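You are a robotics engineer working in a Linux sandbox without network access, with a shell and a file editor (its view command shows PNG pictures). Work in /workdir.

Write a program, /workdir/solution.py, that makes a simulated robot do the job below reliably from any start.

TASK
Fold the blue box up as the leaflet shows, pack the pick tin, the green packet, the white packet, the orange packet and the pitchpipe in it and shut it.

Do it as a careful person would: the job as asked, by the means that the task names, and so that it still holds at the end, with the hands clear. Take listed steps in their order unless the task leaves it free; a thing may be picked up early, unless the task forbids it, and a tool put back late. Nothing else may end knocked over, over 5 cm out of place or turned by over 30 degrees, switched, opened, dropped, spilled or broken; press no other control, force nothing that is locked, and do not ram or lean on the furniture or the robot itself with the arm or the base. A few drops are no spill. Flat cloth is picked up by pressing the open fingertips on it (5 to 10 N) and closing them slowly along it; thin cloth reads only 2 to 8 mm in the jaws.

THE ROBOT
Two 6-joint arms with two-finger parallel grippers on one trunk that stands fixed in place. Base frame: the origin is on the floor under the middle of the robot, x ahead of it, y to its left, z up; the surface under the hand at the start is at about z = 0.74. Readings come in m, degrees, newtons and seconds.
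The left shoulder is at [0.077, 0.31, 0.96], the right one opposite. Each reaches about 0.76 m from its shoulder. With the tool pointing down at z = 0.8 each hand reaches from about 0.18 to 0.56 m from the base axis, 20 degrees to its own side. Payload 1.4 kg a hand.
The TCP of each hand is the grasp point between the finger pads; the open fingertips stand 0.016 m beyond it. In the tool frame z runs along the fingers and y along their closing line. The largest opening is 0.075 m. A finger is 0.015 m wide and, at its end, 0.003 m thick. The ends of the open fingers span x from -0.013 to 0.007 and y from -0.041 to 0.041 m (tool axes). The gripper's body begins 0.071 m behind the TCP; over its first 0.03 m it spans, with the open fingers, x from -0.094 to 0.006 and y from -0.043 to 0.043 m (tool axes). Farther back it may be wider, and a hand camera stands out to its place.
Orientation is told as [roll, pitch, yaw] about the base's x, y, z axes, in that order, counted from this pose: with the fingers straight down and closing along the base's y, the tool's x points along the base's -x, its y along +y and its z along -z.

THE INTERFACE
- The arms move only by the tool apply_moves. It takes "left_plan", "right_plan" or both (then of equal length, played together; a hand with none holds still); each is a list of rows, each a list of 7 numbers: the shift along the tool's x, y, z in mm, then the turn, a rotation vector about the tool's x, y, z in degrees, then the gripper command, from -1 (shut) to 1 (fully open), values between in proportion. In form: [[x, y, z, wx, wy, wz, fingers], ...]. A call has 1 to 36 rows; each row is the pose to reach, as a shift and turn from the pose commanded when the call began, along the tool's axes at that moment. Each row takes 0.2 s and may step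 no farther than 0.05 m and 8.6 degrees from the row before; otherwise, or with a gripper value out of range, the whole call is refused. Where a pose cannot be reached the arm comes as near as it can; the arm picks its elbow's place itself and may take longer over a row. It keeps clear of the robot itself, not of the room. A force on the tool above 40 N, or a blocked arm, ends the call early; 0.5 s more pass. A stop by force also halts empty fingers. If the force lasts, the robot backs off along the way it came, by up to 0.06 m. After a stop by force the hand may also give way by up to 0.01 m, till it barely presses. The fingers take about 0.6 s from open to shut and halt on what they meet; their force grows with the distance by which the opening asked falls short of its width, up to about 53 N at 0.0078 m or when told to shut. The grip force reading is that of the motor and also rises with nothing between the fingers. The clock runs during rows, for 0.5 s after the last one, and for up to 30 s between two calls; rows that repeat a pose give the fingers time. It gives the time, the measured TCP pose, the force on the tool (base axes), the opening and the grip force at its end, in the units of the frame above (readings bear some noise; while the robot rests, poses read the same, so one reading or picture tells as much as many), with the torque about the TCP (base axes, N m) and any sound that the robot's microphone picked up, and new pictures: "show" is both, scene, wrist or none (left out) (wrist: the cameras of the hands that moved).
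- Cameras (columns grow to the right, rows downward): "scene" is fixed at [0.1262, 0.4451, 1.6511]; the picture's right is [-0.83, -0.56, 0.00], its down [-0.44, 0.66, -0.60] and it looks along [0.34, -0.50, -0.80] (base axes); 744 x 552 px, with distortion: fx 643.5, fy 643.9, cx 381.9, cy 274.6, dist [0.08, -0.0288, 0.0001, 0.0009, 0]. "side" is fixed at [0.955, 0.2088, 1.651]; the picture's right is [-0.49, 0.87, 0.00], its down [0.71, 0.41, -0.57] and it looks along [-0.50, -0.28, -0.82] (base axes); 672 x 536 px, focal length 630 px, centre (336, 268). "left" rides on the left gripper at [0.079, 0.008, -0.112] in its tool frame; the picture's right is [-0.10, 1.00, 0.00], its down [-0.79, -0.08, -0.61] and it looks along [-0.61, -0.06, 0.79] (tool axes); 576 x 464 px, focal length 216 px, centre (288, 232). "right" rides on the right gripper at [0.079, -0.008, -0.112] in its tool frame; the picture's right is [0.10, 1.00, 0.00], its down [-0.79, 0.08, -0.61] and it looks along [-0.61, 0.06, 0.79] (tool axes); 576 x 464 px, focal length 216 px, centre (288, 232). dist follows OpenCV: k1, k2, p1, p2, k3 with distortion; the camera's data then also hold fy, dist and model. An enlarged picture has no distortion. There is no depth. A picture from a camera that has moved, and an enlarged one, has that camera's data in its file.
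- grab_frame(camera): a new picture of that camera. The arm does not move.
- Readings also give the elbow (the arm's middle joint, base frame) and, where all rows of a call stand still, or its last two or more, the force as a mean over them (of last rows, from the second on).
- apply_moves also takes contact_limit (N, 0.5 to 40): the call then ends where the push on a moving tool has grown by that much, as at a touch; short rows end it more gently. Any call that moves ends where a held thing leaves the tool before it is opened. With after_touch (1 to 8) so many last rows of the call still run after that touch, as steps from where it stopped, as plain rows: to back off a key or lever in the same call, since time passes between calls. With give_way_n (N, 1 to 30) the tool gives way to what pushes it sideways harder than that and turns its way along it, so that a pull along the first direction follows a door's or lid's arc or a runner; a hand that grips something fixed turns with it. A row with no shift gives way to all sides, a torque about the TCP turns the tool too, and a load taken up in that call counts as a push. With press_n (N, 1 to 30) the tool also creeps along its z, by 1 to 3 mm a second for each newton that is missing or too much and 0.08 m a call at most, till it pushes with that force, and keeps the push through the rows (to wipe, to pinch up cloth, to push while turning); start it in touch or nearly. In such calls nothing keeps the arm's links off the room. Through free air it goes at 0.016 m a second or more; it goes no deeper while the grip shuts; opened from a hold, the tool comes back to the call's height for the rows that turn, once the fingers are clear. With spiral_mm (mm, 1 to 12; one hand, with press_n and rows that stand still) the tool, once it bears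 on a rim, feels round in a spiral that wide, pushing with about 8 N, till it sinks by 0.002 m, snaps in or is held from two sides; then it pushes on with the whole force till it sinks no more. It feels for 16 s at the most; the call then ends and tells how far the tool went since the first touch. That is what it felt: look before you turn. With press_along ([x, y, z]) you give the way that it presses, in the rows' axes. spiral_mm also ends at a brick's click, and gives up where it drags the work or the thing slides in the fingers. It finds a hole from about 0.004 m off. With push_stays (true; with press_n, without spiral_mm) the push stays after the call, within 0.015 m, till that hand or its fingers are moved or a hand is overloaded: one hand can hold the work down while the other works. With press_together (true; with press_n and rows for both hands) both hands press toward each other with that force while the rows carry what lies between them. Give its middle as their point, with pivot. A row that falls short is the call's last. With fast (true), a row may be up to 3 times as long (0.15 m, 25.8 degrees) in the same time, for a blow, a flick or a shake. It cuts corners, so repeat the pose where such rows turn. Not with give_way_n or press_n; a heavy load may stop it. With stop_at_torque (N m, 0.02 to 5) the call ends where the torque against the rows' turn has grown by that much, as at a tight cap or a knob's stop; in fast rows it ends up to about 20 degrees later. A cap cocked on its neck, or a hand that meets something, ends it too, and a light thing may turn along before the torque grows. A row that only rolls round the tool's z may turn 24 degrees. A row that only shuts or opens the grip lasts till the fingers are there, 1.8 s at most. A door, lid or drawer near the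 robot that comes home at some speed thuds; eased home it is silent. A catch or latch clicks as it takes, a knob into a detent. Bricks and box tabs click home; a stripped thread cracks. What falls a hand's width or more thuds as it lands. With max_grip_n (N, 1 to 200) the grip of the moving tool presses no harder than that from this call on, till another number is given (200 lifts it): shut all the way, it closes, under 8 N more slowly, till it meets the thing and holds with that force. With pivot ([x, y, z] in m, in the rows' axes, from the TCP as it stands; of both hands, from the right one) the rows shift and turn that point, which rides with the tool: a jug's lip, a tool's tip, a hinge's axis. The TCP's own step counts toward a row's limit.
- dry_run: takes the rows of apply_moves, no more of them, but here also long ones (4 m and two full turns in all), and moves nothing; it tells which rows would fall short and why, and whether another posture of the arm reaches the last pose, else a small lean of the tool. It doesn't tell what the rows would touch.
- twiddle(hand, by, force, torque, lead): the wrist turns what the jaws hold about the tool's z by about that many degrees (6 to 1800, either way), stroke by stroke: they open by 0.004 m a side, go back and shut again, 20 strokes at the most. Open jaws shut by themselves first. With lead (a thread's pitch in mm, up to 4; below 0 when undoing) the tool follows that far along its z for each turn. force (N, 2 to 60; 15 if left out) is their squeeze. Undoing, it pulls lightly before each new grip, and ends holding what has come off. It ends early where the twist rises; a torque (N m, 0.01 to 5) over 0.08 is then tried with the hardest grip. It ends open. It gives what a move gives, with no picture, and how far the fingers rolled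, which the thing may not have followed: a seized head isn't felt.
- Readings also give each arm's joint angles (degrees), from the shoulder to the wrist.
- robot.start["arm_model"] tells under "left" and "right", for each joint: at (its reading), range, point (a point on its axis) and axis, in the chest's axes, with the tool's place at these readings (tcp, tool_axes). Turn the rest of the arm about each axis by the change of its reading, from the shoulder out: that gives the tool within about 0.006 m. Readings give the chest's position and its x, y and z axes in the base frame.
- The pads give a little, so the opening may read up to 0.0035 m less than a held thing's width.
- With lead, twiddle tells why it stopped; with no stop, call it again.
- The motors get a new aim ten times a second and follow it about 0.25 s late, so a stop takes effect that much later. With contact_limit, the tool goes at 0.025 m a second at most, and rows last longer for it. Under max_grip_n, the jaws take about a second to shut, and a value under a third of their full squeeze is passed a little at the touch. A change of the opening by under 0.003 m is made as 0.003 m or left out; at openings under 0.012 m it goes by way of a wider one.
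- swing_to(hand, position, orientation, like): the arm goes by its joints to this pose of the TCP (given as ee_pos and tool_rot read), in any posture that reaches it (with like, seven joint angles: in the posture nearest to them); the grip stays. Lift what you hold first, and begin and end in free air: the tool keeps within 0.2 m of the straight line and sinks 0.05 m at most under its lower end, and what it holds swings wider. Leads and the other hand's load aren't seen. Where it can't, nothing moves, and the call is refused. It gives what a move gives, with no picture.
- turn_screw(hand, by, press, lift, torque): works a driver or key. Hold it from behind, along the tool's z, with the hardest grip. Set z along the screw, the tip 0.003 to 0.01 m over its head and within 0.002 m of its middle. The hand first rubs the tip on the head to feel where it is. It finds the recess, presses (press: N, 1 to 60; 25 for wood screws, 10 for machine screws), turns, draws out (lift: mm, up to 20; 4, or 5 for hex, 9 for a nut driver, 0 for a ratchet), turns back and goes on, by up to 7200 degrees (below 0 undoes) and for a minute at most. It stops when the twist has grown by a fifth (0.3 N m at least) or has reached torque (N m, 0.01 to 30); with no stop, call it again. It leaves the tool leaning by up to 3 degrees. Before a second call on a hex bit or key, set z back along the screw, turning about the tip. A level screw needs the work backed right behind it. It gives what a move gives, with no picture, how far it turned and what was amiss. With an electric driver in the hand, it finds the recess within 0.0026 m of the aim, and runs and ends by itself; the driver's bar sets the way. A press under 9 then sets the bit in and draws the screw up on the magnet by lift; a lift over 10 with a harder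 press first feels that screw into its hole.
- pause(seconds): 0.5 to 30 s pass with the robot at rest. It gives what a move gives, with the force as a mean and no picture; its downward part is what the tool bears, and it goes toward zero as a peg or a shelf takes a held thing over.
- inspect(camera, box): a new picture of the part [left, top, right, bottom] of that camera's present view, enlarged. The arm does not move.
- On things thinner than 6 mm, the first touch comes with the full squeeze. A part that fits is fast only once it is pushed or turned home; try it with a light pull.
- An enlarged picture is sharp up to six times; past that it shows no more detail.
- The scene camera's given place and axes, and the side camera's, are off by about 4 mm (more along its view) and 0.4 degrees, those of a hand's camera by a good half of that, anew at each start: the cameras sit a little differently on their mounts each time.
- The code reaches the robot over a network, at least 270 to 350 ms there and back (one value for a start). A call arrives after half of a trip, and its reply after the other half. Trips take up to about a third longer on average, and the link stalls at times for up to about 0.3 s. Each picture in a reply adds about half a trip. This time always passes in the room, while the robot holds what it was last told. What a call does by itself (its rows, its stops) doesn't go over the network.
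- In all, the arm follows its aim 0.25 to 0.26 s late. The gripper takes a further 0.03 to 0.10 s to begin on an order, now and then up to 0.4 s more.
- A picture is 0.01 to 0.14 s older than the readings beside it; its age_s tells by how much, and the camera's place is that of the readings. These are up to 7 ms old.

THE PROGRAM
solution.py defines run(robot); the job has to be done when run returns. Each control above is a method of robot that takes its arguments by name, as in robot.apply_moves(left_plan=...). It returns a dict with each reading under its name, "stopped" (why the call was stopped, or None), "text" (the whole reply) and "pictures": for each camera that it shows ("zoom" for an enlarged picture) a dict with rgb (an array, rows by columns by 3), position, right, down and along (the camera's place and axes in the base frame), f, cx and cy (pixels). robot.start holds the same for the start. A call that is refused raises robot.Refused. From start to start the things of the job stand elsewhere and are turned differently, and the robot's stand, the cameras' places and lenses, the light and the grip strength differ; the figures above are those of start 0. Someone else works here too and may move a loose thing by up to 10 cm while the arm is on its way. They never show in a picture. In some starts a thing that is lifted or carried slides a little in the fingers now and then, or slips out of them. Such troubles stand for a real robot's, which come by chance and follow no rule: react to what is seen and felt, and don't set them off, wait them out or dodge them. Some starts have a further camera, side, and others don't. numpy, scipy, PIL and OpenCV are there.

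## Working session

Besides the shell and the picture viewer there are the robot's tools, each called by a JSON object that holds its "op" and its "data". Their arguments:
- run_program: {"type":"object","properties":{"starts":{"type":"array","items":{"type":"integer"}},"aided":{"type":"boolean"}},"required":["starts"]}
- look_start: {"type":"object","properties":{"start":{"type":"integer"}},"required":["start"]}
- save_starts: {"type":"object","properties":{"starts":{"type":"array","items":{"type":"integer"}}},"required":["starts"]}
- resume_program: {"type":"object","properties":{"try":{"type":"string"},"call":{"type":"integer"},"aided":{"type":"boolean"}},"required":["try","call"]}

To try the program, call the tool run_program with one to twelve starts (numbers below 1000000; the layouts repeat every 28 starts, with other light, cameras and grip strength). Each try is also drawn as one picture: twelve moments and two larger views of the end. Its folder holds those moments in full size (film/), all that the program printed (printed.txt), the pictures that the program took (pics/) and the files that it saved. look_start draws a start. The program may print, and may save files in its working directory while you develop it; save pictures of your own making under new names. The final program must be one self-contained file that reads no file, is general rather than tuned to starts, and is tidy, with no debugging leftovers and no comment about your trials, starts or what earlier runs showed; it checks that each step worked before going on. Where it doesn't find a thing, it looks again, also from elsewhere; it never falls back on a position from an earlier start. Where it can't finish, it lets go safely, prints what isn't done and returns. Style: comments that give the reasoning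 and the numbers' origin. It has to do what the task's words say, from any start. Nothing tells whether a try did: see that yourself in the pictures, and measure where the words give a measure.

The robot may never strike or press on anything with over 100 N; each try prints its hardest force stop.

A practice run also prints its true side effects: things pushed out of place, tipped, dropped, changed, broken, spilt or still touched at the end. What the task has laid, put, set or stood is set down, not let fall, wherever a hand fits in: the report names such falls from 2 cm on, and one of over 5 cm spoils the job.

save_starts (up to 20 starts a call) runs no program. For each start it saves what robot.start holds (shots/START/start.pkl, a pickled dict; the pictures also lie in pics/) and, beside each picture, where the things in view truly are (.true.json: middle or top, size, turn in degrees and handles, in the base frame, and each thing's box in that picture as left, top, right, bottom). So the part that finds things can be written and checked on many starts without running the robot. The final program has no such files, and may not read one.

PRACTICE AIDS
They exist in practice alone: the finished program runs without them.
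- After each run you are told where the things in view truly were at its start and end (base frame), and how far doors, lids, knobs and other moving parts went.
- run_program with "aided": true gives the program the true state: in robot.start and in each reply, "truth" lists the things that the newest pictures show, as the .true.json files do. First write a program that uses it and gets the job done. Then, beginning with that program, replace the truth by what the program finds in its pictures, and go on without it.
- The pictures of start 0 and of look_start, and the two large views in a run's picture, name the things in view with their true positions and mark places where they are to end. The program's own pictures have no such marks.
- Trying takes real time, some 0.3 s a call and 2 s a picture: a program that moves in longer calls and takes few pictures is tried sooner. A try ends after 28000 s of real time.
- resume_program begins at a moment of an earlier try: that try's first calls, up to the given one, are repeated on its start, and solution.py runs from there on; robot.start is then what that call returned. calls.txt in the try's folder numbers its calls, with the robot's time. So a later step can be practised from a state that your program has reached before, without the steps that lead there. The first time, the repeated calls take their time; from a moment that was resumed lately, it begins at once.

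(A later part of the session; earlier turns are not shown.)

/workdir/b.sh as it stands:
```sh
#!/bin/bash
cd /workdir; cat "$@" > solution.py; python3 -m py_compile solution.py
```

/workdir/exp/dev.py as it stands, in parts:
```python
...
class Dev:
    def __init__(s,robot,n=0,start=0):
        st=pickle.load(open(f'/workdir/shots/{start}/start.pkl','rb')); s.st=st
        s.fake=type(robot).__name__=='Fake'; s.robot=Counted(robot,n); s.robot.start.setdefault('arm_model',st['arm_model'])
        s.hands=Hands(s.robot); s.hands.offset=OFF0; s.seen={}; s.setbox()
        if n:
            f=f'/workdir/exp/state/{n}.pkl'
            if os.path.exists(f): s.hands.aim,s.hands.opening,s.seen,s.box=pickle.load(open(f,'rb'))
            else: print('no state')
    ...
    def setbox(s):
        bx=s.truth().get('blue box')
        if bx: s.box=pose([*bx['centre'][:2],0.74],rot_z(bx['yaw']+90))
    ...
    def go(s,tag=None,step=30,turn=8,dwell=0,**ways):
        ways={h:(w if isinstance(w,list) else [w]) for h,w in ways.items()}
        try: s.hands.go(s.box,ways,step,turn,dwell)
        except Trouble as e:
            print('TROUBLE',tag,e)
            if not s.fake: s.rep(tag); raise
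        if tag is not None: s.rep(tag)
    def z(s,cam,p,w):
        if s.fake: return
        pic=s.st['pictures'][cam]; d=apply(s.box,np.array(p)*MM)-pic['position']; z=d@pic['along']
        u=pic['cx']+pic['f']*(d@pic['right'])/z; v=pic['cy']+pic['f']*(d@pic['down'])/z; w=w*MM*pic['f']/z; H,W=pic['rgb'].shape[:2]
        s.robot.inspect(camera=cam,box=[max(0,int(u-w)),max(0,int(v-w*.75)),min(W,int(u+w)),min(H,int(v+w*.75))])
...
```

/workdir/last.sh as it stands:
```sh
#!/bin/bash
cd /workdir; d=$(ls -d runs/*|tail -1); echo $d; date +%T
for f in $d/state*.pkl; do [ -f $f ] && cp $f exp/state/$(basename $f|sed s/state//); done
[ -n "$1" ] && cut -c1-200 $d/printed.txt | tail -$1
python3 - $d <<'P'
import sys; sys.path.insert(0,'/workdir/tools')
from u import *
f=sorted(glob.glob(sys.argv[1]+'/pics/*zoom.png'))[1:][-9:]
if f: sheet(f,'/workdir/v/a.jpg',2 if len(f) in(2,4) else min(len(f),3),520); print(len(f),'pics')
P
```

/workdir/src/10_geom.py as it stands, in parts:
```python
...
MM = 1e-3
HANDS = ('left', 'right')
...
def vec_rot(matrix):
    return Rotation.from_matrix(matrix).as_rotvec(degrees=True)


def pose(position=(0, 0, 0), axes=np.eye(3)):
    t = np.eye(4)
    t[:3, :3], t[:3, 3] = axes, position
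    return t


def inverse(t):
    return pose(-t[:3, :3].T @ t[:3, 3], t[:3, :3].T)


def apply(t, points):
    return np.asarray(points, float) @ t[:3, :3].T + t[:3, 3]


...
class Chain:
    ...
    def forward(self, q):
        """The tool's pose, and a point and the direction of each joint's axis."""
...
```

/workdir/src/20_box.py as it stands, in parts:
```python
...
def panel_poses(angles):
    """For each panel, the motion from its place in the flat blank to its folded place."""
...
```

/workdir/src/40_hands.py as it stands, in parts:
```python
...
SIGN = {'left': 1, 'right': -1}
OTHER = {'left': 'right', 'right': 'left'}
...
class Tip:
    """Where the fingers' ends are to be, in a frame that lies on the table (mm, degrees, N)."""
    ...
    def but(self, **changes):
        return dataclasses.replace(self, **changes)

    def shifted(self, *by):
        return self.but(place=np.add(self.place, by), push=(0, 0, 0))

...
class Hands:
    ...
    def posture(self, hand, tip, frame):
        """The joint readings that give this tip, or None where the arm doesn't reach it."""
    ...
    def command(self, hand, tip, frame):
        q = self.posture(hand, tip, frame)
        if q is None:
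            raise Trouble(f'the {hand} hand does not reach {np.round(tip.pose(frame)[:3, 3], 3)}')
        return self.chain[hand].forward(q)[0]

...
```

{"op": "resume_program", "data": {"try": "runs/024_start0", "call": 40, "aided": true}}

```text
start 0: the program ran to its end; ended at 107 s after 7 calls; force stops 0; side effects: none; picture: runs/028_start0/film.png
truly, at the start (base frame, m): blue box middle [0.43, -0.06, 0.741], turned -85.0 degrees; pick tin middle [0.619, 0.153, 0.748], turned -83.0 degrees; blue box inside top [0.432, -0.06, 0.743], turned -85.0 degrees; green packet middle [0.54, 0.152, 0.749], turned 97.0 degrees; white packet middle [0.37, 0.199, 0.748], turned 78.0 degrees; orange packet middle [0.446, -0.323, 0.75], turned 163.0 degrees; pitchpipe middle [0.589, -0.294, 0.748], turned -115.0 degrees; hand brush middle [0.405, 0.385, 0.889], turned -88.0 degrees; blue box right front ear middle [0.344, -0.178, 0.741], turned to -0.0 degrees (shut 90.0, open 0.0); blue box wall top middle [0.309, -0.071, 0.741], turned to -0.0 degrees (shut 90.0, open 0.0); blue box inner wall middle [0.282, -0.074, 0.741], turned to 0.0 degrees (shut 90.0, open 0.0); blue box front wall middle [0.336, -0.069, 0.741], turned to -0.0 degrees (shut 90.0, open 0.0); blue box right side middle [0.441, -0.169, 0.741], turned to 0.0 degrees (shut 90.0, open 0.0); sponge middle [0.402, 0.675, 0.866]; blue box left front ear middle [0.323, 0.041, 0.741], turned to -0.0 degrees (shut 90.0, open 0.0); blue box left side middle [0.42, 0.05, 0.741], turned to 0.0 degrees (shut 90.0, open 0.0)
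truly, at the end (base frame, m): blue box middle [0.432, -0.081, 0.742], turned -84.0 degrees; pick tin middle [0.619, 0.153, 0.748], turned -83.0 degrees; blue box inside top [0.434, -0.081, 0.743], turned -84.0 degrees; green packet middle [0.54, 0.152, 0.749], turned 97.0 degrees; white packet middle [0.37, 0.199, 0.748], turned 78.0 degrees; orange packet middle [0.446, -0.323, 0.75], turned 163.0 degrees; pitchpipe middle [0.589, -0.294, 0.748], turned -115.0 degrees; blue box left side middle [0.423, 0.01, 0.765], turned to 77.8 degrees (shut 90.0, open 0.0); blue box right side middle [0.442, -0.174, 0.764], turned to 73.5 degrees (shut 90.0, open 0.0); blue box left back ear middle [0.517, 0.02, 0.764], turned to -1.1 degrees (shut 90.0, open 0.0); blue box right front ear middle [0.345, -0.183, 0.764], turned to 0.3 degrees (shut 90.0, open 0.0); blue box left front ear middle [0.326, 0.001, 0.764], turned to -1.1 degrees (shut 90.0, open 0.0); blue box right back ear middle [0.536, -0.164, 0.764], turned to 0.3 degrees (shut 90.0, open 0.0); blue box back wall middle [0.527, -0.071, 0.742], turned to -0.0 degrees (shut 90.0, open 0.0); blue box front wall middle [0.337, -0.09, 0.742], turned to 0.0 degrees (shut 90.0, open 0.0); blue box wall top middle [0.311, -0.093, 0.742], turned to 0.0 degrees (shut 90.0, open 0.0)
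truly, parts that move: blue box right front ear turns from 90 (shut) to 0 (open) degrees: -0 at the start, -0 to 0.4 on the way, 0.3 at the end; blue box wall top turns from 90 (shut) to 0 (open) degrees: -0 at the start, -0 to -0 on the way, 0 at the end; blue box inner wall turns from 90 (shut) to 0 (open) degrees: 0 at the start, 0 to 0 on the way, 0 at the end; blue box front wall turns from 90 (shut) to 0 (open) degrees: -0 at the start, -0 to 0.3 on the way, 0 at the end; blue box right side turns from 90 (shut) to 0 (open) degrees: 0 at the start, 0 to 130 on the way, 73.5 at the end; blue box left front ear turns from 90 (shut) to 0 (open) degrees: -0 at the start, -2.8 to -0 on the way, -1.1 at the end; blue box left side turns from 90 (shut) to 0 (open) degrees: 0 at the start, 0 to 136.7 on the way, 77.8 at the end; blue box right back ear turns from 90 (shut) to 0 (open) degrees: 0.3 at the start, 0.3 to 0.3 on the way, 0.3 at the end
no state
40 start  r(-19,-108,45)w72F(3,1,-1)   rs:20 ls:18
41 over  l(-2,151,69)w0F(-4,2,0) r(2,-147,71)w30F(3,0,0)  
42 down  l(1,147,5)w0F(-4,2,2) r(1,-143,7)w0F(3,-1,0)  
43 70  l(-2,117,26)w0F(-4,14,5) r(1,-110,27)w0F(3,-11,5) box(-1,2,1)1/0  rs:53 ls:46
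44 140  l(-4,67,26)w0F(-3,7,4) r(-2,-60,25)w0F(-5,-4,2) box(-2,7,1)1/0  rs:130 ls:137 lbe:-3 lfe:-3
46 off  l(1,120,86)w0F(0,-2,-1) r(-1,-119,87)w0F(0,1,-2) box(-1,5,2)1/0  ls:78 rs:74 lbe:-1 lfe:-1
```

```bash
cd /workdir; ./last.sh
```

```text
runs/028_start0
13:24:32
1 pics
```

```bash
cd /workdir; cat > exp/s2.py <<'E'
def ear_way(s,e):
    lean=(-20,0) if e<0 else (0,0)
    def t(a,b,z,w=60,f=(0,0,0)): return Tip((e*a,s*b,z),lean,0,w,-s,f)
    return [t(103,116,62),t(103,116,20),t(103,82,20),t(96,62,20),t(76,50,20),t(55,52,20),t(42,56,20,52),t(42,66,20,22)]
def hold(d,h,p=(0,50)):
    s=SIGN[h]; t=Tip((p[0],s*p[1],3),(0,s*25))
    d.go(**{h:[t.shifted(0,-s*5,70),t.shifted(0,0,12)]})
    d.go('hold',step=8,**{h:[t,t.but(push=(0,0,-14))]})
def run(robot):
    d=Dev(robot,47); H=d.hands
    hold(d,'right')
    for e in(-1,1):
        W=ear_way(1,e)
        d.go('in',left=W[:2])
        d.go('55',step=10,left=W[2:4])
        d.go('90',step=10,left=W[4])
        d.go('125',step=10,left=W[5:7]); d.z('side',(0,30,20),150)
        d.go('squeeze',step=10,dwell=3,left=W[7]); d.z('side',(0,30,20),150)
        d.go('off',left=[W[6].but(width=50),W[6].but(width=50).shifted(0,0,55)])
    d.z('side',(0,30,20),150)
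E
./b.sh src/10_geom.py src/40_hands.py exp/dev.py exp/s2.py; python3 tools/fake.py "[((.433,-.086,5),(0,0))]"; tail -3 runs/028_start0/calls.txt; cp exp/state/46.pkl exp/state/47.pkl
```

```text
(0.433, -0.086, 5) (0, 0)
no state
TROUBLE in the left hand does not reach [0.523 0.068 0.802]
TROUBLE 55 the left hand does not reach [0.526 0.035 0.76 ]
TROUBLE 90 the left hand does not reach [0.502 0.    0.76 ]
TROUBLE 125 the left hand does not reach [0.481 0.    0.76 ]
TROUBLE squeeze the left hand does not reach [ 0.468 -0.006  0.76 ]
TROUBLE off the left hand does not reach [ 0.468 -0.002  0.76 ]
  time 21
45 103.2 s inspect
46 105.8 s apply_moves
47 106.2 s inspect
```

{"op": "resume_program", "data": {"try": "runs/028_start0", "call": 47, "aided": true}}

```text
start 0: the program crashed; ended at 126 s after 10 calls; force stops 0; side effects: spares box is still touched; picture: runs/029_start0/film.png
truly, at the start (base frame, m): blue box middle [0.43, -0.06, 0.741], turned -85.0 degrees; pick tin middle [0.619, 0.153, 0.748], turned -83.0 degrees; blue box inside top [0.432, -0.06, 0.743], turned -85.0 degrees; green packet middle [0.54, 0.152, 0.749], turned 97.0 degrees; white packet middle [0.37, 0.199, 0.748], turned 78.0 degrees; orange packet middle [0.446, -0.323, 0.75], turned 163.0 degrees; pitchpipe middle [0.589, -0.294, 0.748], turned -115.0 degrees; hand brush middle [0.405, 0.385, 0.889], turned -88.0 degrees; blue box right front ear middle [0.344, -0.178, 0.741], turned to -0.0 degrees (shut 90.0, open 0.0); blue box wall top middle [0.309, -0.071, 0.741], turned to -0.0 degrees (shut 90.0, open 0.0); blue box inner wall middle [0.282, -0.074, 0.741], turned to 0.0 degrees (shut 90.0, open 0.0); blue box front wall middle [0.336,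 -0.069, 0.741], turned to -0.0 degrees (shut 90.0, open 0.0); blue box right side middle [0.441, -0.169, 0.741], turned to 0.0 degrees (shut 90.0, open 0.0); sponge middle [0.402, 0.675, 0.866]; blue box left front ear middle [0.323, 0.041, 0.741], turned to -0.0 degrees (shut 90.0, open 0.0); blue box left side middle [0.42, 0.05, 0.741], turned to 0.0 degrees (shut 90.0, open 0.0)
truly, at the end (base frame, m): blue box middle [0.439, -0.084, 0.741], turned -86.0 degrees; pick tin middle [0.619, 0.153, 0.748], turned -83.0 degrees; blue box inside top [0.441, -0.084, 0.743], turned -86.0 degrees; green packet middle [0.54, 0.152, 0.749], turned 97.0 degrees; white packet middle [0.37, 0.199, 0.748], turned 78.0 degrees; orange packet middle [0.446, -0.323, 0.75], turned 163.0 degrees; pitchpipe middle [0.589, -0.294, 0.748], turned -115.0 degrees; blue box right side middle [0.445, -0.178, 0.764], turned to 73.3 degrees (shut 90.0, open 0.0); blue box left front ear middle [0.336, 0.001, 0.764], turned to -0.1 degrees (shut 90.0, open 0.0); blue box left side middle [0.433, 0.007, 0.765], turned to 77.8 degrees (shut 90.0, open 0.0); blue box right front ear middle [0.348, -0.184, 0.764], turned to 0.3 degrees (shut 90.0, open 0.0); blue box right back ear middle [0.54, -0.171, 0.764], turned to 0.3 degrees (shut 90.0, open 0.0); blue box front wall middle [0.344, -0.091, 0.742], turned to 0.2 degrees (shut 90.0, open 0.0); blue box back wall middle [0.534, -0.078, 0.742], turned to 0.2 degrees (shut 90.0, open 0.0); blue box wall top middle [0.317, -0.092, 0.742], turned to -0.0 degrees (shut 90.0, open 0.0); blue box inner wall middle [0.291, -0.094, 0.742], turned to 1.0 degrees (shut 90.0, open 0.0)
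truly, parts that move: blue box right front ear turns from 90 (shut) to 0 (open) degrees: -0 at the start, -0 to 0.4 on the way, 0.3 at the end; blue box wall top turns from 90 (shut) to 0 (open) degrees: -0 at the start, -0 to 0.6 on the way, -0 at the end; blue box inner wall turns from 90 (shut) to 0 (open) degrees: 0 at the start, 0 to 1.3 on the way, 1 at the end; blue box front wall turns from 90 (shut) to 0 (open) degrees: -0 at the start, -2.1 to 0.3 on the way, 0.2 at the end; blue box right side turns from 90 (shut) to 0 (open) degrees: 0 at the start, 0 to 130 on the way, 73.3 at the end; blue box left front ear turns from 90 (shut) to 0 (open) degrees: -0 at the start, -2.8 to 8.6 on the way, -0.1 at the end; blue box left side turns from 90 (shut) to 0 (open) degrees: 0 at the start, 0 to 136.7 on the way, 77.8 at the end; blue box right back ear turns from 90 (shut) to 0 (open) degrees: 0.3 at the start, 0.3 to 0.3 on the way, 0.3 at the end
49 hold  l(2,121,86)w0F(2,-1,0) r(-1,-50,1)w0F(-2,0,11) box(-1,5,1)1/0 
50 in  l(-101,145,20)w60F(0,0,2) r(-1,-50,1)w0F(-1,0,12) box(-1,5,1)1/0 
51 55  l(-101,113,20)w59F(-3,9,7) r(-1,-50,2)w0F(0,1,12) box(-1,5,2)1/0  lfe:9 ls:106
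52 90  l(-96,114,20)w59F(-9,11,11) r(-1,-50,2)w0F(1,0,14) box(-1,5,2)1/1  ls:111 front:-2
53 125  l(-76,114,17)w52F(-14,9,8) r(3,-52,2)w0F(4,-3,14) box(6,2,2)-1/1 
55 squeeze  l(-54,99,18)w22F(-4,7,3) r(3,-52,2)w0F(2,-1,13) box(7,2,2)-2/0  ls:107
57 off  l(-39,84,72)w50F(3,-4,0) r(3,-53,1)w0F(3,-2,13) box(6,1,1)-1/0  lfe:-0 ls:78 front:0
TROUBLE in the left hand does not reach [0.523 0.068 0.802]
57 in  l(-39,84,72)w50F(3,-4,0) r(3,-53,1)w0F(3,-2,13) box(6,1,1)-1/0 
Traceback (most recent call last):
  File "solution.py", line 311, in run
    d.go('in',left=W[:2])
    ~~~~^^^^^^^^^^^^^^^^^
  File "solution.py", line 286, in go
    try: s.hands.go(s.box,ways,step,turn,dwell)
         ~~~~~~~~~~^^^^^^^^^^^^^^^^^^^^^^^^^^^^
  File "solution.py", line 209, in go
    goal = {h: (self.command(h, tip, frame), tip.width) for h, tip in tips.items()}
                ~~~~~~~~~~~~^^^^^^^^^^^^^^^
  File "solution.py", line 200, in command
    raise Trouble(f'the {hand} hand does not reach {np.round(tip.pose(frame)[:3, 3], 3)}')
<run_path>.Trouble: the left hand does not reach [0.523 0.068 0.802]
```

```bash
cd /workdir; ./last.sh
```

```text
runs/029_start0
13:27:20
2 pics
```

View /workdir/v/a.jpg

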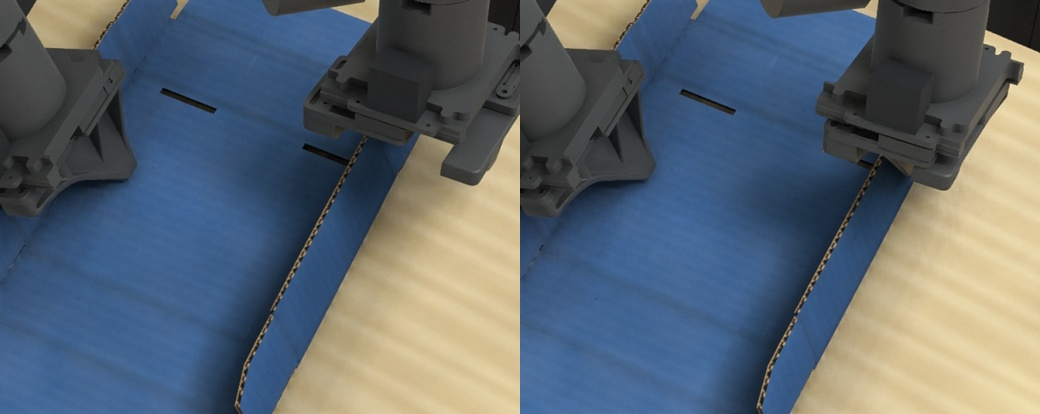

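```bash
cd /workdir; cat > exp/s2.py <<'E'
def on_panel(name,angles,a,b,off):
    return apply(panel_poses(angles)[name],np.array([a,b,-off])*MM)/MM
def ear_way(h,e):
    s=SIGN[h]; ear=h+(' front ear' if e<0 else ' back ear'); r=46 if e<0 else 41
    def t(phi,lean,w=0,off=3,hh=9,th=74,r=r):
        return Tip(on_panel(ear,{h+' side':th,ear:phi},e*(68+r),s*(86.5+hh),off),(-20,s*lean),0,w,-s)
    first=t(0,30,off=14)
    return [first.shifted(0,15*s,55),first,t(0,30),t(20,30),t(40,30,off=4),t(60,25,off=5,hh=10),t(80,12,25,5,12),t(95,0,62,6,12,80),t(115,0,58,5,12,84),t(135,0,46,3,12,86,40),t(155,0,22,3,12,90,36)]
def hold(d,h,p=(0,50)):
    s=SIGN[h]; t=Tip((p[0],s*p[1],3),(0,s*25))
    d.go(**{h:[t.shifted(0,-s*5,70),t.shifted(0,0,12)]})
    d.go('hold',step=8,**{h:[t,t.but(push=(0,0,-14))]})
def run(robot):
    d=Dev(robot,49); H=d.hands
    for e in(-1,1):
        W=ear_way('left',e)
        d.go('in',left=W[:2])
        for k in range(3,10):
            d.go(k,step=10,left=W[k]); 
            if k in(4,7): d.z('side',(0,30,20),150)
        d.go('squeeze',step=10,dwell=3,left=W[-1]); d.z('side',(0,30,20),150)
        d.go('off',left=[W[-2].but(width=50),W[-2].but(width=50).shifted(0,0,55)])
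    d.z('side',(0,30,20),150)
E
./b.sh src/10_geom.py src/20_box.py src/40_hands.py exp/dev.py exp/s2.py; python3 tools/fake.py "[((.433,-.086,5),(0,0))]"
```

```text
(0.433, -0.086, 5) (0, 0)
  21s in brush:0
  22s 3 brush:0
  24s 4 brush:0
  25s 5 brush:0
  26s 6 brush:0
  28s 7 brush:11
  29s 8 brush:20
  time 37
```

```bash
cd /workdir; python3 - <<'E'
s=open('exp/dev.py').read()
s=s.replace("""        if n:
            f=""","""        if n and s.fake:
            for h in HANDS:
                t=Tip((0,SIGN[h]*110,110),(-10,SIGN[h]*10)); robot.q[h]=s.hands.posture(h,t,s.box); robot.T[h]=s.hands.aim[h]=s.hands.command(h,t,s.box)
        elif n:
            f=""")
s=s.replace("""            if os.path.exists(f):""","""            for k in range(n,n-4,-1):
                f=f'/workdir/exp/state/{k}.pkl'
                if os.path.exists(f): break
            if os.path.exists(f):""")
open('exp/dev.py','w').write(s)
E
./b.sh src/10_geom.py src/20_box.py src/40_hands.py exp/dev.py exp/s2.py; python3 tools/fake.py "[((.433,-.086,5),(0,0))]"
```

```text
(0.433, -0.086, 5) (0, 0)
  time 37
```

{"op": "resume_program", "data": {"try": "runs/029_start0", "call": 49, "aided": true}}

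```text
start 0: the program ran to its end; ended at 152 s after 27 calls; force stops 0; side effects: spares box is still touched; picture: runs/030_start0/film.png
truly, at the start (base frame, m): blue box middle [0.43, -0.06, 0.741], turned -85.0 degrees; pick tin middle [0.619, 0.153, 0.748], turned -83.0 degrees; blue box inside top [0.432, -0.06, 0.743], turned -85.0 degrees; green packet middle [0.54, 0.152, 0.749], turned 97.0 degrees; white packet middle [0.37, 0.199, 0.748], turned 78.0 degrees; orange packet middle [0.446, -0.323, 0.75], turned 163.0 degrees; pitchpipe middle [0.589, -0.294, 0.748], turned -115.0 degrees; hand brush middle [0.405, 0.385, 0.889], turned -88.0 degrees; blue box right front ear middle [0.344, -0.178, 0.741], turned to -0.0 degrees (shut 90.0, open 0.0); blue box wall top middle [0.309, -0.071, 0.741], turned to -0.0 degrees (shut 90.0, open 0.0); blue box inner wall middle [0.282, -0.074, 0.741], turned to 0.0 degrees (shut 90.0, open 0.0); blue box front wall middle [0.336, -0.069, 0.741], turned to -0.0 degrees (shut 90.0, open 0.0); blue box right side middle [0.441, -0.169, 0.741], turned to 0.0 degrees (shut 90.0, open 0.0); sponge middle [0.402, 0.675, 0.866]; blue box left front ear middle [0.323, 0.041, 0.741], turned to -0.0 degrees (shut 90.0, open 0.0); blue box left side middle [0.42, 0.05, 0.741], turned to 0.0 degrees (shut 90.0, open 0.0)
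truly, at the end (base frame, m): blue box middle [0.447, -0.093, 0.741], turned -105.0 degrees; pick tin middle [0.619, 0.153, 0.748], turned -83.0 degrees; blue box inside top [0.448, -0.094, 0.743], turned -105.0 degrees; green packet middle [0.54, 0.152, 0.749], turned 97.0 degrees; white packet middle [0.37, 0.199, 0.748], turned 78.0 degrees; orange packet middle [0.446, -0.323, 0.75], turned 163.0 degrees; pitchpipe middle [0.589, -0.294, 0.748], turned -115.0 degrees; blue box right side middle [0.422, -0.183, 0.764], turned to 73.0 degrees (shut 90.0, open 0.0); blue box left side middle [0.47, -0.005, 0.765], turned to 77.9 degrees (shut 90.0, open 0.0); blue box left front ear middle [0.379, 0.0, 0.769], turned to 42.7 degrees (shut 90.0, open 0.0); blue box right front ear middle [0.328, -0.158, 0.764], turned to 0.3 degrees (shut 90.0, open 0.0); blue box right back ear middle [0.514, -0.208, 0.764], turned to 0.3 degrees (shut 90.0, open 0.0); blue box front wall middle [0.355, -0.068, 0.742], turned to 0.2 degrees (shut 90.0, open 0.0); blue box back wall middle [0.539, -0.118, 0.742], turned to 0.2 degrees (shut 90.0, open 0.0); blue box left back ear middle [0.562, -0.029, 0.764], turned to -1.0 degrees (shut 90.0, open 0.0); blue box wall top middle [0.329, -0.061, 0.742], turned to 1.3 degrees (shut 90.0, open 0.0)
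truly, parts that move: blue box right front ear turns from 90 (shut) to 0 (open) degrees: -0 at the start, -0 to 0.3 on the way, 0.3 at the end; blue box wall top turns from 90 (shut) to 0 (open) degrees: -0 at the start, -0 to 2 on the way, 1.3 at the end; blue box inner wall turns from 90 (shut) to 0 (open) degrees: 0 at the start, 0 to 0 on the way, 0 at the end; blue box front wall turns from 90 (shut) to 0 (open) degrees: -0 at the start, -2.1 to 0.3 on the way, 0.2 at the end; blue box right side turns from 90 (shut) to 0 (open) degrees: 0 at the start, 0 to 73.5 on the way, 73 at the end; blue box left front ear turns from 90 (shut) to 0 (open) degrees: -0 at the start, -1.1 to 83.9 on the way, 42.7 at the end; blue box left side turns from 90 (shut) to 0 (open) degrees: 0 at the start, 0 to 94.9 on the way, 77.9 at the end; blue box left back ear turns from 90 (shut) to 0 (open) degrees: -1.1 at the start, -1.1 to -1 on the way, -1 at the end
50 in  l(-115,107,4)w0F(-3,3,2) r(-1,-50,2)w0F(-1,0,12) box(-1,5,1)1/0 
51 3  l(-112,82,11)w0F(-1,3,0) r(-1,-50,2)w0F(0,0,12) box(-1,5,1)1/0  lfe:19
52 4  l(-108,70,14)w0F(-2,5,2) r(-1,-50,2)w0F(-1,0,12) box(-1,5,1)1/0  lfe:37 ls:84
54 5  l(-100,59,18)w0F(-2,4,1) r(-1,-50,2)w0F(-1,1,12) box(-1,5,1)1/0  lfe:63 ls:89
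55 6  l(-87,61,21)w25F(-4,4,0) r(-1,-50,2)w0F(-1,1,12) box(-1,5,1)1/0  lfe:84 ls:91
56 7  l(-79,72,20)w62F(-5,4,2) r(0,-51,2)w0F(1,-1,14) box(2,5,1)-1/0  lfe:77 ls:67
58 8  l(-66,74,19)w59F(-4,-4,8) r(1,-50,1)w0F(2,1,11) box(8,4,1)-6/0  lfe:81 ls:69
59 9  l(-52,75,16)w46F(-7,1,6) r(3,-50,1)w0F(3,0,11) box(17,3,1)-13/0  ls:71
60 squeeze  l(-44,78,12)w21F(-5,2,2) r(5,-50,1)w0F(2,0,12) box(29,0,1)-22/0  lfe:62 ls:84
62 off  l(-42,82,66)w50F(0,-1,-2) r(5,-50,2)w0F(2,0,13) box(29,0,1)-22/0  lfe:43 ls:78
63 in  l(108,106,6)w0F(-5,2,1) r(5,-50,2)w0F(2,1,11) box(29,0,1)-22/0 
64 3  l(110,80,12)w0F(-4,2,1) r(5,-50,2)w0F(3,0,12) box(29,0,1)-22/0 
65 4  l(106,69,17)w0F(1,1,0) r(5,-50,2)w0F(2,0,12) box(29,0,1)-22/0  ls:80
67 5  l(102,65,19)w0F(-4,5,2) r(5,-50,2)w0F(2,0,12) box(29,0,1)-22/0  ls:90
68 6  l(94,78,21)w25F(-2,10,1) r(1,-52,1)w0F(2,-2,14) box(25,-3,1)-22/0  ls:93
69 7  l(92,97,27)w61F(-1,11,5) r(-0,-54,2)w0F(1,-3,14) box(24,-5,2)-22/1  ls:95 front:-2 top:2
71 8  l(88,95,26)w58F(4,10,6) r(-2,-55,2)w0F(2,-4,15) box(23,-6,2)-22/0  ls:93 front:-0
72 9  l(78,91,25)w46F(13,4,6) r(-7,-57,1)w0F(1,-3,15) box(16,-7,1)-21/0 
73 squeeze  l(66,86,22)w22F(6,7,6) r(-8,-57,2)w0F(0,-4,16) box(14,-8,1)-21/0 
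75 off  l(45,82,66)w50F(1,0,-2) r(-9,-58,2)w0F(0,-4,17) box(13,-8,1)-20/0  ls:79
```

```bash
cd /workdir; ./last.sh
```

```text
runs/030_start0
13:31:18
6 pics
```

View /workdir/v/a.jpg

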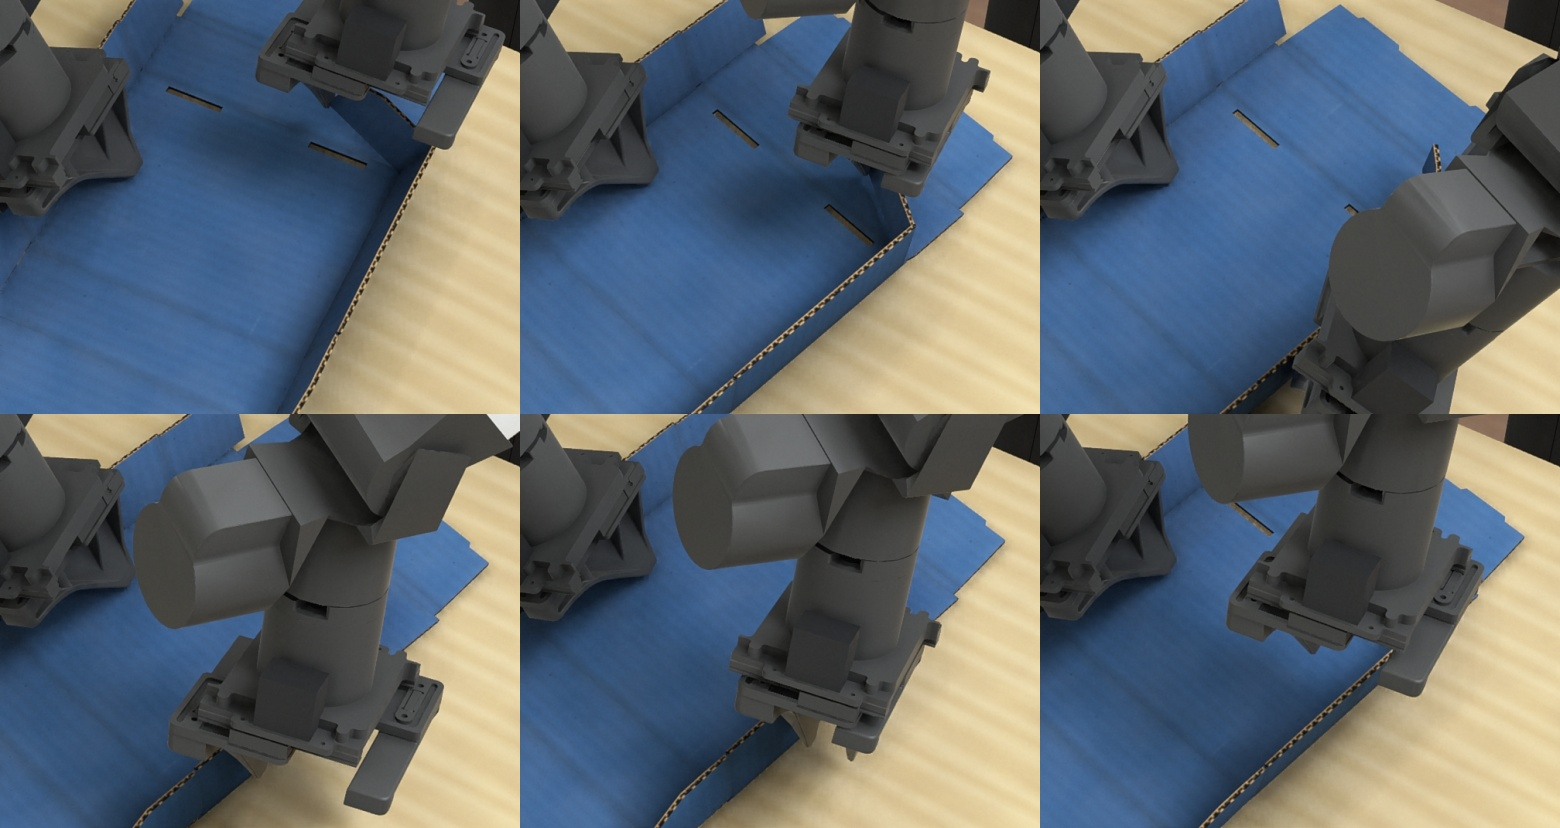

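```bash
cd /workdir; cat > exp/s2.py <<'E'
def on_panel(name,angles,a,b,off):
    return apply(panel_poses(angles)[name],np.array([a,b,-off])*MM)/MM
def ear_way(h,e):
    s=SIGN[h]; ear=h+(' front ear' if e<0 else ' back ear'); r=46 if e<0 else 41
    def t(phi,lean,off=3,z=None,th=76,f=0):
        p=on_panel(ear,{h+' side':th,ear:phi},e*(68+r),s*(86.5+9),off)
        if z: p[2]=z
        a=math.radians(phi)
        return Tip(p,(-20,s*lean),push=(-e*f*math.sin(a),-s*f*math.cos(a),0))
    first=t(0,30,off=14,z=9)
    return [first.shifted(0,15*s,55),first,t(0,30),t(20,30),t(40,30,4),t(60,25,6),t(80,18,10),t(100,10,12,14,f=2),t(120,5,12,12,70,3),t(140,0,8,9,66,4),t(160,0,3,8,66,6)]
def hold(d,h,p=(0,50),lean=30,f=22):
    s=SIGN[h]; t=Tip((p[0],s*p[1],3),(0,s*lean))
    d.go(**{h:[t.shifted(0,0,25)]})
    d.go('hold',step=8,**{h:[t,t.but(push=(0,0,-f))]})
    return t
def run(robot):
    d=Dev(robot,47); H=d.hands
    d.go(right=Tip((0,-40,80),(0,-25)))
    for e in(-1,1):
        W=ear_way('left',e)
        t=hold(d,'right',(e*40,25)); d.setbox()
        d.go('in',left=W[:2])
        for k in ((2,6),(6,8),(8,9),(9,10)):
            d.go(k,step=10,left=W[k[0]:k[1]]); 
        d.z('side',(0,30,20),150)
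        d.go('squeeze',step=10,dwell=3,left=W[-1]); d.z('side',(0,30,20),150)
        d.go('off',step=15,left=[W[-2].shifted(0,-5,10),W[-2].shifted(0,-5,60)])
        d.go(right=t.shifted(0,0,25))
    d.z('side',(0,30,20),150)
E
./b.sh src/10_geom.py src/20_box.py src/40_hands.py exp/dev.py exp/s2.py; python3 tools/fake.py "[((.433,-.086,5),(0,0))]"
```

```text
(0.433, -0.086, 5) (0, 0)
  28s hold low:23
  30s in low:23
  33s (2, 6) low:23
  35s (6, 8) low:23
  36s (8, 9) low:23
  37s (9, 10) low:23
  42s squeeze low:23
  44s off low:23
  time 46
```

{"op": "resume_program", "data": {"try": "runs/028_start0", "call": 47, "aided": true}}

```text
start 0: the program ran to its end; ended at 155 s after 26 calls; force stops 0; side effects: none; picture: runs/031_start0/film.png
truly, at the start (base frame, m): blue box middle [0.43, -0.06, 0.741], turned -85.0 degrees; pick tin middle [0.619, 0.153, 0.748], turned -83.0 degrees; blue box inside top [0.432, -0.06, 0.743], turned -85.0 degrees; green packet middle [0.54, 0.152, 0.749], turned 97.0 degrees; white packet middle [0.37, 0.199, 0.748], turned 78.0 degrees; orange packet middle [0.446, -0.323, 0.75], turned 163.0 degrees; pitchpipe middle [0.589, -0.294, 0.748], turned -115.0 degrees; hand brush middle [0.405, 0.385, 0.889], turned -88.0 degrees; blue box right front ear middle [0.344, -0.178, 0.741], turned to -0.0 degrees (shut 90.0, open 0.0); blue box wall top middle [0.309, -0.071, 0.741], turned to -0.0 degrees (shut 90.0, open 0.0); blue box inner wall middle [0.282, -0.074, 0.741], turned to 0.0 degrees (shut 90.0, open 0.0); blue box front wall middle [0.336, -0.069, 0.741], turned to -0.0 degrees (shut 90.0, open 0.0); blue box right side middle [0.441, -0.169, 0.741], turned to 0.0 degrees (shut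 90.0, open 0.0); sponge middle [0.402, 0.675, 0.866]; blue box left front ear middle [0.323, 0.041, 0.741], turned to -0.0 degrees (shut 90.0, open 0.0); blue box left side middle [0.42, 0.05, 0.741], turned to 0.0 degrees (shut 90.0, open 0.0)
truly, at the end (base frame, m): blue box middle [0.436, -0.085, 0.741], turned -88.0 degrees; pick tin middle [0.619, 0.153, 0.748], turned -83.0 degrees; blue box inside top [0.437, -0.085, 0.743], turned -88.0 degrees; green packet middle [0.54, 0.152, 0.749], turned 97.0 degrees; white packet middle [0.37, 0.199, 0.748], turned 78.0 degrees; orange packet middle [0.446, -0.323, 0.75], turned 163.0 degrees; pitchpipe middle [0.589, -0.294, 0.748], turned -115.0 degrees; blue box left back ear middle [0.497, -0.011, 0.773], turned to 98.9 degrees (shut 90.0, open 0.0); blue box back wall middle [0.531, -0.081, 0.742], turned to 0.0 degrees (shut 90.0, open 0.0); blue box right side middle [0.439, -0.178, 0.764], turned to 73.3 degrees (shut 90.0, open 0.0); blue box left side middle [0.432, 0.011, 0.763], turned to 66.9 degrees (shut 90.0, open 0.0); blue box right back ear middle [0.534, -0.174, 0.764], turned to 0.3 degrees (shut 90.0, open 0.0); blue box left front ear middle [0.37, -0.018, 0.774], turned to 99.3 degrees (shut 90.0, open 0.0); blue box front wall middle [0.34, -0.088, 0.742], turned to 0.1 degrees (shut 90.0, open 0.0); blue box right front ear middle [0.342, -0.181, 0.764], turned to 0.3 degrees (shut 90.0, open 0.0); blue box lid middle [0.621, -0.078, 0.742], turned to -0.0 degrees (shut 90.0, open 0.0)
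truly, parts that move: blue box right front ear turns from 90 (shut) to 0 (open) degrees: -0 at the start, -0 to 0.3 on the way, 0.3 at the end; blue box wall top turns from 90 (shut) to 0 (open) degrees: -0 at the start, -0 to -0 on the way, 0 at the end; blue box inner wall turns from 90 (shut) to 0 (open) degrees: 0 at the start, 0 to 0 on the way, 0 at the end; blue box front wall turns from 90 (shut) to 0 (open) degrees: -0 at the start, -0 to 0.1 on the way, 0.1 at the end; blue box right side turns from 90 (shut) to 0 (open) degrees: 0 at the start, 0 to 73.5 on the way, 73.3 at the end; blue box left front ear turns from 90 (shut) to 0 (open) degrees: -0 at the start, -1.1 to 172 on the way, 99.3 at the end; blue box left side turns from 90 (shut) to 0 (open) degrees: 0 at the start, 0 to 92.7 on the way, 66.9 at the end; blue box left back ear turns from 90 (shut) to 0 (open) degrees: -1.1 at the start, -1.1 to 169.6 on the way, 98.9 at the end
50 hold  l(2,121,86)w0F(2,-1,-1) r(-41,-27,-0)w0F(2,-1,22) box(-1,5,1)1/0 
51 in  l(-113,106,8)w0F(-1,2,2) r(-41,-31,0)w0F(0,-1,22)  
52 (2, 6)  l(-102,61,14)w0F(-3,4,0) r(-41,-31,0)w0F(1,-1,22)   lfe:53 ls:88
53 (6, 8)  l(-85,55,14)w0F(-10,8,15) r(-41,-31,-0)w0F(2,-2,22)   lfe:89 ls:92
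54 (8, 9)  l(-82,59,14)w0F(-16,4,18) r(-40,-31,-0)w0F(1,-2,22)  
55 (9, 10)  l(-59,65,12)w0F(-12,-2,14) r(-38,-31,-0)w0F(3,-2,20) box(6,-3,1)-4/0  lfe:134
57 squeeze  l(-22,80,5)w0F(-1,-4,1) r(-38,-31,0)w0F(3,-2,22) box(6,-3,1)-4/0  lfe:172 ls:71
59 off  l(-38,51,65)w0F(-1,1,-1) r(-38,-31,0)w0F(2,-2,22) box(6,-3,1)-4/0  lfe:100
62 hold  l(-38,51,66)w0F(1,-1,-2) r(38,-24,-1)w0F(1,0,21) box(5,-3,1)-4/0 
63 in  l(110,105,10)w0F(-1,1,1) r(35,-19,-0)w0F(1,0,21)  
64 (2, 6)  l(102,63,18)w0F(-4,5,0) r(34,-19,-0)w0F(0,0,21)   lbe:41 ls:92
65 (6, 8)  l(81,46,15)w0F(-4,4,2) r(34,-19,-0)w0F(1,0,20)   lbe:112
66 (8, 9)  l(60,50,10)w0F(7,-4,2) r(34,-19,-0)w0F(1,0,21)   lbe:145 ls:80
67 (9, 10)  l(46,62,6)w0F(6,-5,0) r(34,-19,-0)w0F(1,0,21)   lbe:155 ls:71
69 squeeze  l(39,78,6)w0F(5,-4,1) r(34,-19,-0)w0F(0,1,22)   lbe:169 ls:68
71 off  l(44,56,65)w0F(6,-5,-2) r(34,-19,-0)w0F(1,1,21)   lbe:101
```

```bash
cd /workdir; ./last.sh
```

```text
runs/031_start0
13:34:18
5 pics
```

```bash
cd /workdir; cat > exp/s2.py <<'E'
def ear_way(h,e):
    s=SIGN[h]; r=45 if e<0 else 42
    def t(psi,z,lean,f=0,r=r):
        a=math.radians(psi)
        return Tip((e*(68+r*math.cos(a)),s*(89-r*math.sin(a)),z),(-20,s*lean),push=(-e*f*math.sin(a),-s*f*math.cos(a),0))
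    first=t(-22,9,30,r=50)
    return [first.shifted(0,15*s,55),first,t(0,9,30),t(20,10,30),t(40,15,30),t(60,22,24),t(80,28,16),t(100,25,8,2),t(120,14,0,3),t(138,8,-4,5,38)],[t(115,12,0),t(90,14,8),t(65,18,12),t(50,22,15),t(50,70,15)]
def hold(d,h,p=(0,50),lean=30,f=22):
    s=SIGN[h]; t=Tip((p[0],s*p[1],3),(0,s*lean))
    d.go(**{h:[t.shifted(0,0,25)]})
    d.go('hold',step=8,**{h:[t,t.but(push=(0,0,-f))]})
    return t
def run(robot):
    d=Dev(robot,47); H=d.hands
    for h in HANDS:
        o=OTHER[h]; s=SIGN[h]
        d.go(**{o:[Tip((0,-s*60,80),(0,-s*25)),Tip((0,-s*25,70),(0,-s*30))],h:Tip((0,s*120,85),(-10,s*20))})
        for e in(-1,1):
            W,back=ear_way(h,e)
            t=hold(d,o,(e*35,25)); d.setbox()
            d.go('in',**{h:W[:2]})
            for k in ((2,5),(5,7),(7,9)):
                d.go(k,step=10,**{h:W[k[0]:k[1]]}); 
            d.go('squeeze',step=10,dwell=3,**{h:W[-1]})
            d.go('off',step=15,**{h:back})
            d.go(**{o:t.shifted(0,0,25)})
        d.go(**{o:t.shifted(0,0,70)})
        d.z('side',(0,0,20),170)
E
./b.sh src/10_geom.py src/20_box.py src/40_hands.py exp/dev.py exp/s2.py; python3 tools/fake.py "[((.433,-.086,5),(0,0))]"
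```

```text
(0.433, -0.086, 5) (0, 0)
  28s hold low:23
  30s in low:23
  33s (2, 5) low:23
  34s (5, 7) low:23
  36s (7, 9) low:23
  41s squeeze low:23
  44s off low:23
  53s hold low:18
  55s in low:18
  57s (2, 5) low:18
  59s (5, 7) low:18
  61s (7, 9) low:18
  65s squeeze low:18
  69s off low:18
  75s hold low:15
  78s in low:15
  80s (2, 5) low:15
  82s (5, 7) low:15
  83s (7, 9) low:15
  88s squeeze low:15
  91s off low:15
  time 94
```

{"op": "resume_program", "data": {"try": "runs/028_start0", "call": 47, "aided": true}}

```text
start 0: the program ran to its end; ended at 201 s after 42 calls; force stops 0; side effects: none; picture: runs/032_start0/film.png
truly, at the start (base frame, m): blue box middle [0.43, -0.06, 0.741], turned -85.0 degrees; pick tin middle [0.619, 0.153, 0.748], turned -83.0 degrees; blue box inside top [0.432, -0.06, 0.743], turned -85.0 degrees; green packet middle [0.54, 0.152, 0.749], turned 97.0 degrees; white packet middle [0.37, 0.199, 0.748], turned 78.0 degrees; orange packet middle [0.446, -0.323, 0.75], turned 163.0 degrees; pitchpipe middle [0.589, -0.294, 0.748], turned -115.0 degrees; hand brush middle [0.405, 0.385, 0.889], turned -88.0 degrees; blue box right front ear middle [0.344, -0.178, 0.741], turned to -0.0 degrees (shut 90.0, open 0.0); blue box wall top middle [0.309, -0.071, 0.741], turned to -0.0 degrees (shut 90.0, open 0.0); blue box inner wall middle [0.282, -0.074, 0.741], turned to 0.0 degrees (shut 90.0, open 0.0); blue box front wall middle [0.336, -0.069, 0.741], turned to -0.0 degrees (shut 90.0, open 0.0); blue box right side middle [0.441, -0.169, 0.741], turned to 0.0 degrees (shut 90.0, open 0.0); sponge middle [0.402, 0.675, 0.866]; blue box left front ear middle [0.323, 0.041, 0.741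], turned to -0.0 degrees (shut 90.0, open 0.0); blue box left side middle [0.42, 0.05, 0.741], turned to 0.0 degrees (shut 90.0, open 0.0)
truly, at the end (base frame, m): blue box middle [0.451, -0.021, 0.741], turned -95.0 degrees; pick tin middle [0.619, 0.153, 0.748], turned -83.0 degrees; blue box inside top [0.453, -0.021, 0.743], turned -95.0 degrees; green packet middle [0.54, 0.152, 0.749], turned 97.0 degrees; white packet middle [0.37, 0.199, 0.748], turned 78.0 degrees; orange packet middle [0.446, -0.323, 0.75], turned 163.0 degrees; pitchpipe middle [0.589, -0.294, 0.748], turned -115.0 degrees; blue box right back ear middle [0.53, -0.101, 0.77], turned to 50.5 degrees (shut 90.0, open 0.0); blue box back wall middle [0.546, -0.029, 0.742], turned to 0.0 degrees (shut 90.0, open 0.0); blue box left side middle [0.459, 0.072, 0.764], turned to 72.4 degrees (shut 90.0, open 0.0); blue box right side middle [0.443, -0.114, 0.764], turned to 73.6 degrees (shut 90.0, open 0.0); blue box left back ear middle [0.553, 0.065, 0.764], turned to -0.5 degrees (shut 90.0, open 0.0); blue box right lid wing middle [0.63, -0.136, 0.742], turned to 0.1 degrees (shut 90.0, open 0.0); blue box lid middle [0.636, -0.036, 0.742], turned to -0.0 degrees (shut 90.0, open 0.0); blue box left front ear middle [0.362, 0.08, 0.764], turned to -0.8 degrees (shut 90.0, open 0.0); blue box front wall middle [0.356, -0.013, 0.742], turned to 0.4 degrees (shut 90.0, open 0.0)
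truly, parts that move: blue box right front ear turns from 90 (shut) to 0 (open) degrees: -0 at the start, -0 to 2.1 on the way, 1.4 at the end; blue box wall top turns from 90 (shut) to 0 (open) degrees: -0 at the start, -0 to -0 on the way, 0 at the end; blue box inner wall turns from 90 (shut) to 0 (open) degrees: 0 at the start, 0 to 0 on the way, 0 at the end; blue box front wall turns from 90 (shut) to 0 (open) degrees: -0 at the start, -0 to 0.6 on the way, 0.4 at the end; blue box right side turns from 90 (shut) to 0 (open) degrees: 0 at the start, 0 to 94.1 on the way, 73.6 at the end; blue box left front ear turns from 90 (shut) to 0 (open) degrees: -0 at the start, -1.1 to -0 on the way, -0.8 at the end; blue box left side turns from 90 (shut) to 0 (open) degrees: 0 at the start, 0 to 78.4 on the way, 72.4 at the end; blue box left back ear turns from 90 (shut) to 0 (open) degrees: -1.1 at the start, -1.1 to -0.5 on the way, -0.5 at the end
50 hold  l(0,121,83)w0F(2,0,-1) r(-37,-27,-0)w0F(3,-3,23) box(-1,5,1)1/0 
   ! left hand out of reach, approached as far as the arm can: row 5 (row 5: the arm would meet the robot's body; short by 0.007 m and 0.0 degrees)
51 in  l(-115,117,43)w0F(0,1,2) r(-36,-32,-0)w0F(2,-2,22)  
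52 (2, 5)  l(-101,70,50)w0F(-2,3,2) r(-36,-32,-0)w0F(2,-1,22)  
53 (5, 7)  l(-74,54,62)w0F(-2,4,0) r(-36,-32,-0)w0F(3,-2,22)  
54 (7, 9)  l(-37,65,50)w0F(0,0,1) r(-36,-32,-0)w0F(2,-2,21)  
55 squeeze  l(-28,84,43)w0F(-2,2,2) r(-36,-32,0)w0F(3,-1,22)  
56 off  l(-93,64,103)w0F(0,1,-4) r(-36,-32,0)w0F(2,-2,23)  
59 hold  l(-94,64,103)w0F(1,-4,0) r(34,-25,-0)w0F(1,1,21)  
60 in  l(115,118,46)w0F(-1,1,1) r(34,-25,-0)w0F(2,0,21)  
61 (2, 5)  l(103,72,49)w0F(2,-1,-1) r(34,-25,-0)w0F(1,0,21)  
62 (5, 7)  l(78,57,63)w0F(-4,5,0) r(34,-25,-0)w0F(1,0,21)  
63 (7, 9)  l(44,65,47)w0F(-5,5,0) r(34,-25,-0)w0F(1,0,20)  
64 squeeze  l(35,81,40)w0F(-3,3,0) r(34,-25,-0)w0F(1,0,21)  
65 off  l(97,67,102)w0F(1,0,-3) r(34,-24,-0)w0F(2,0,21)  
71 hold  l(-35,65,7)w0F(1,0,2) r(-1,-119,83)w0F(3,0,0)   ls:73
72 in  l(-35,66,7)w0F(1,0,2) r(-113,-107,9)w0F(0,-2,2)  
73 (2, 5)  l(-35,66,6)w0F(0,1,0) r(-103,-58,15)w0F(-2,0,-2) box(12,24,1)-6/0  rfe:2
74 (5, 7)  l(-35,66,6)w0F(0,-1,2) r(-76,-42,29)w0F(-2,-1,0) box(31,44,2)-9/0 
75 (7, 9)  l(-35,66,6)w0F(0,0,1) r(-39,-51,17)w0F(-4,-3,2) box(37,48,1)-9/0 
76 squeeze  l(-35,66,6)w0F(-1,0,0) r(-31,-70,12)w0F(-2,-1,2) box(37,48,1)-9/0 
77 off  l(-35,66,6)w0F(0,0,1) r(-97,-54,68)w0F(0,0,-2) box(36,50,2)-9/0 
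80 hold  l(36,62,3)w0F(5,-2,4) r(-96,-54,69)w0F(0,0,-2) box(36,50,1)-9/0 
81 in  l(-3,11,3)w0F(3,-1,3) r(116,-108,14)w0F(0,1,2)  
82 (2, 5)  l(-3,11,3)w0F(2,-1,3) r(104,-65,12)w0F(6,-1,-1)   rbe:40 rs:92
83 (5, 7)  l(-10,14,4)w0F(1,1,4) r(90,-58,27)w0F(4,-5,-4) box(-8,4,2)-1/1  rbe:54 back:-2 rs:94 lid:2
84 (7, 9)  l(-12,15,3)w0F(0,0,4) r(71,-55,26)w0F(4,-5,9) box(-11,6,1)-2/0  rbe:88 back:0 rs:92
85 squeeze  l(-12,15,3)w0F(-1,1,5) r(72,-58,24)w0F(5,0,14) box(-11,6,1)-2/0 
86 off  l(-12,15,3)w0F(0,1,4) r(94,-56,68)w0F(1,0,-2) box(-11,6,1)-2/0  rbe:50 rs:74
```

```bash
cd /workdir; ./last.sh
```

```text
runs/032_start0
13:38:40
2 pics
```

```bash
cd /workdir; cat > exp/dr.py <<'E'
def run(robot):
    d=Dev(robot,47); H=d.hands; out=[]
    W=pose([0,0,0.74])
    d.go(left=Tip((0,150,120),(0,10)),right=Tip((0,-200,150),(0,-10)))
    for h,ys in(('left',(20,100)),('right',(-160,-60))):
      for y in ys:
        for z in(9,60):
          for lean,yaw in(((0,0),0),((-20,0),0),((-20,30),0),((-40,0),0),((0,0),90),((-25,0),90),((-45,0),90),((0,0),-90),((-25,0),-90)):
            s=SIGN[h]; rows=[];xs=[];qs=[]
            for x in np.arange(400,130,-8.):
                t=Tip((x,y,z),(lean[0],s*lean[1]),-s*yaw); q=H.posture(h,t,W)
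                if q is None:
                    if rows: break
                    continue
                T=inverse(H.aim[h])@H.chain[h].forward(q)[0]
                rows.append([*(T[:3,3]*1000).tolist(),*vec_rot(T[:3,:3]).tolist(),-1]); xs.append(x); qs.append(q)
            if not rows: continue
            try: txt=robot.dry_run(**{h+'_plan':rows})['text']
            except robot.Refused as e: txt='REF '+str(e)
            out.append((h,y,z,lean,yaw,xs,qs,txt))
    pickle.dump(out,open('dry.pkl','wb'))
E
./b.sh src/10_geom.py src/20_box.py src/40_hands.py exp/dev.py exp/dr.py
```

```text
(no output)
```

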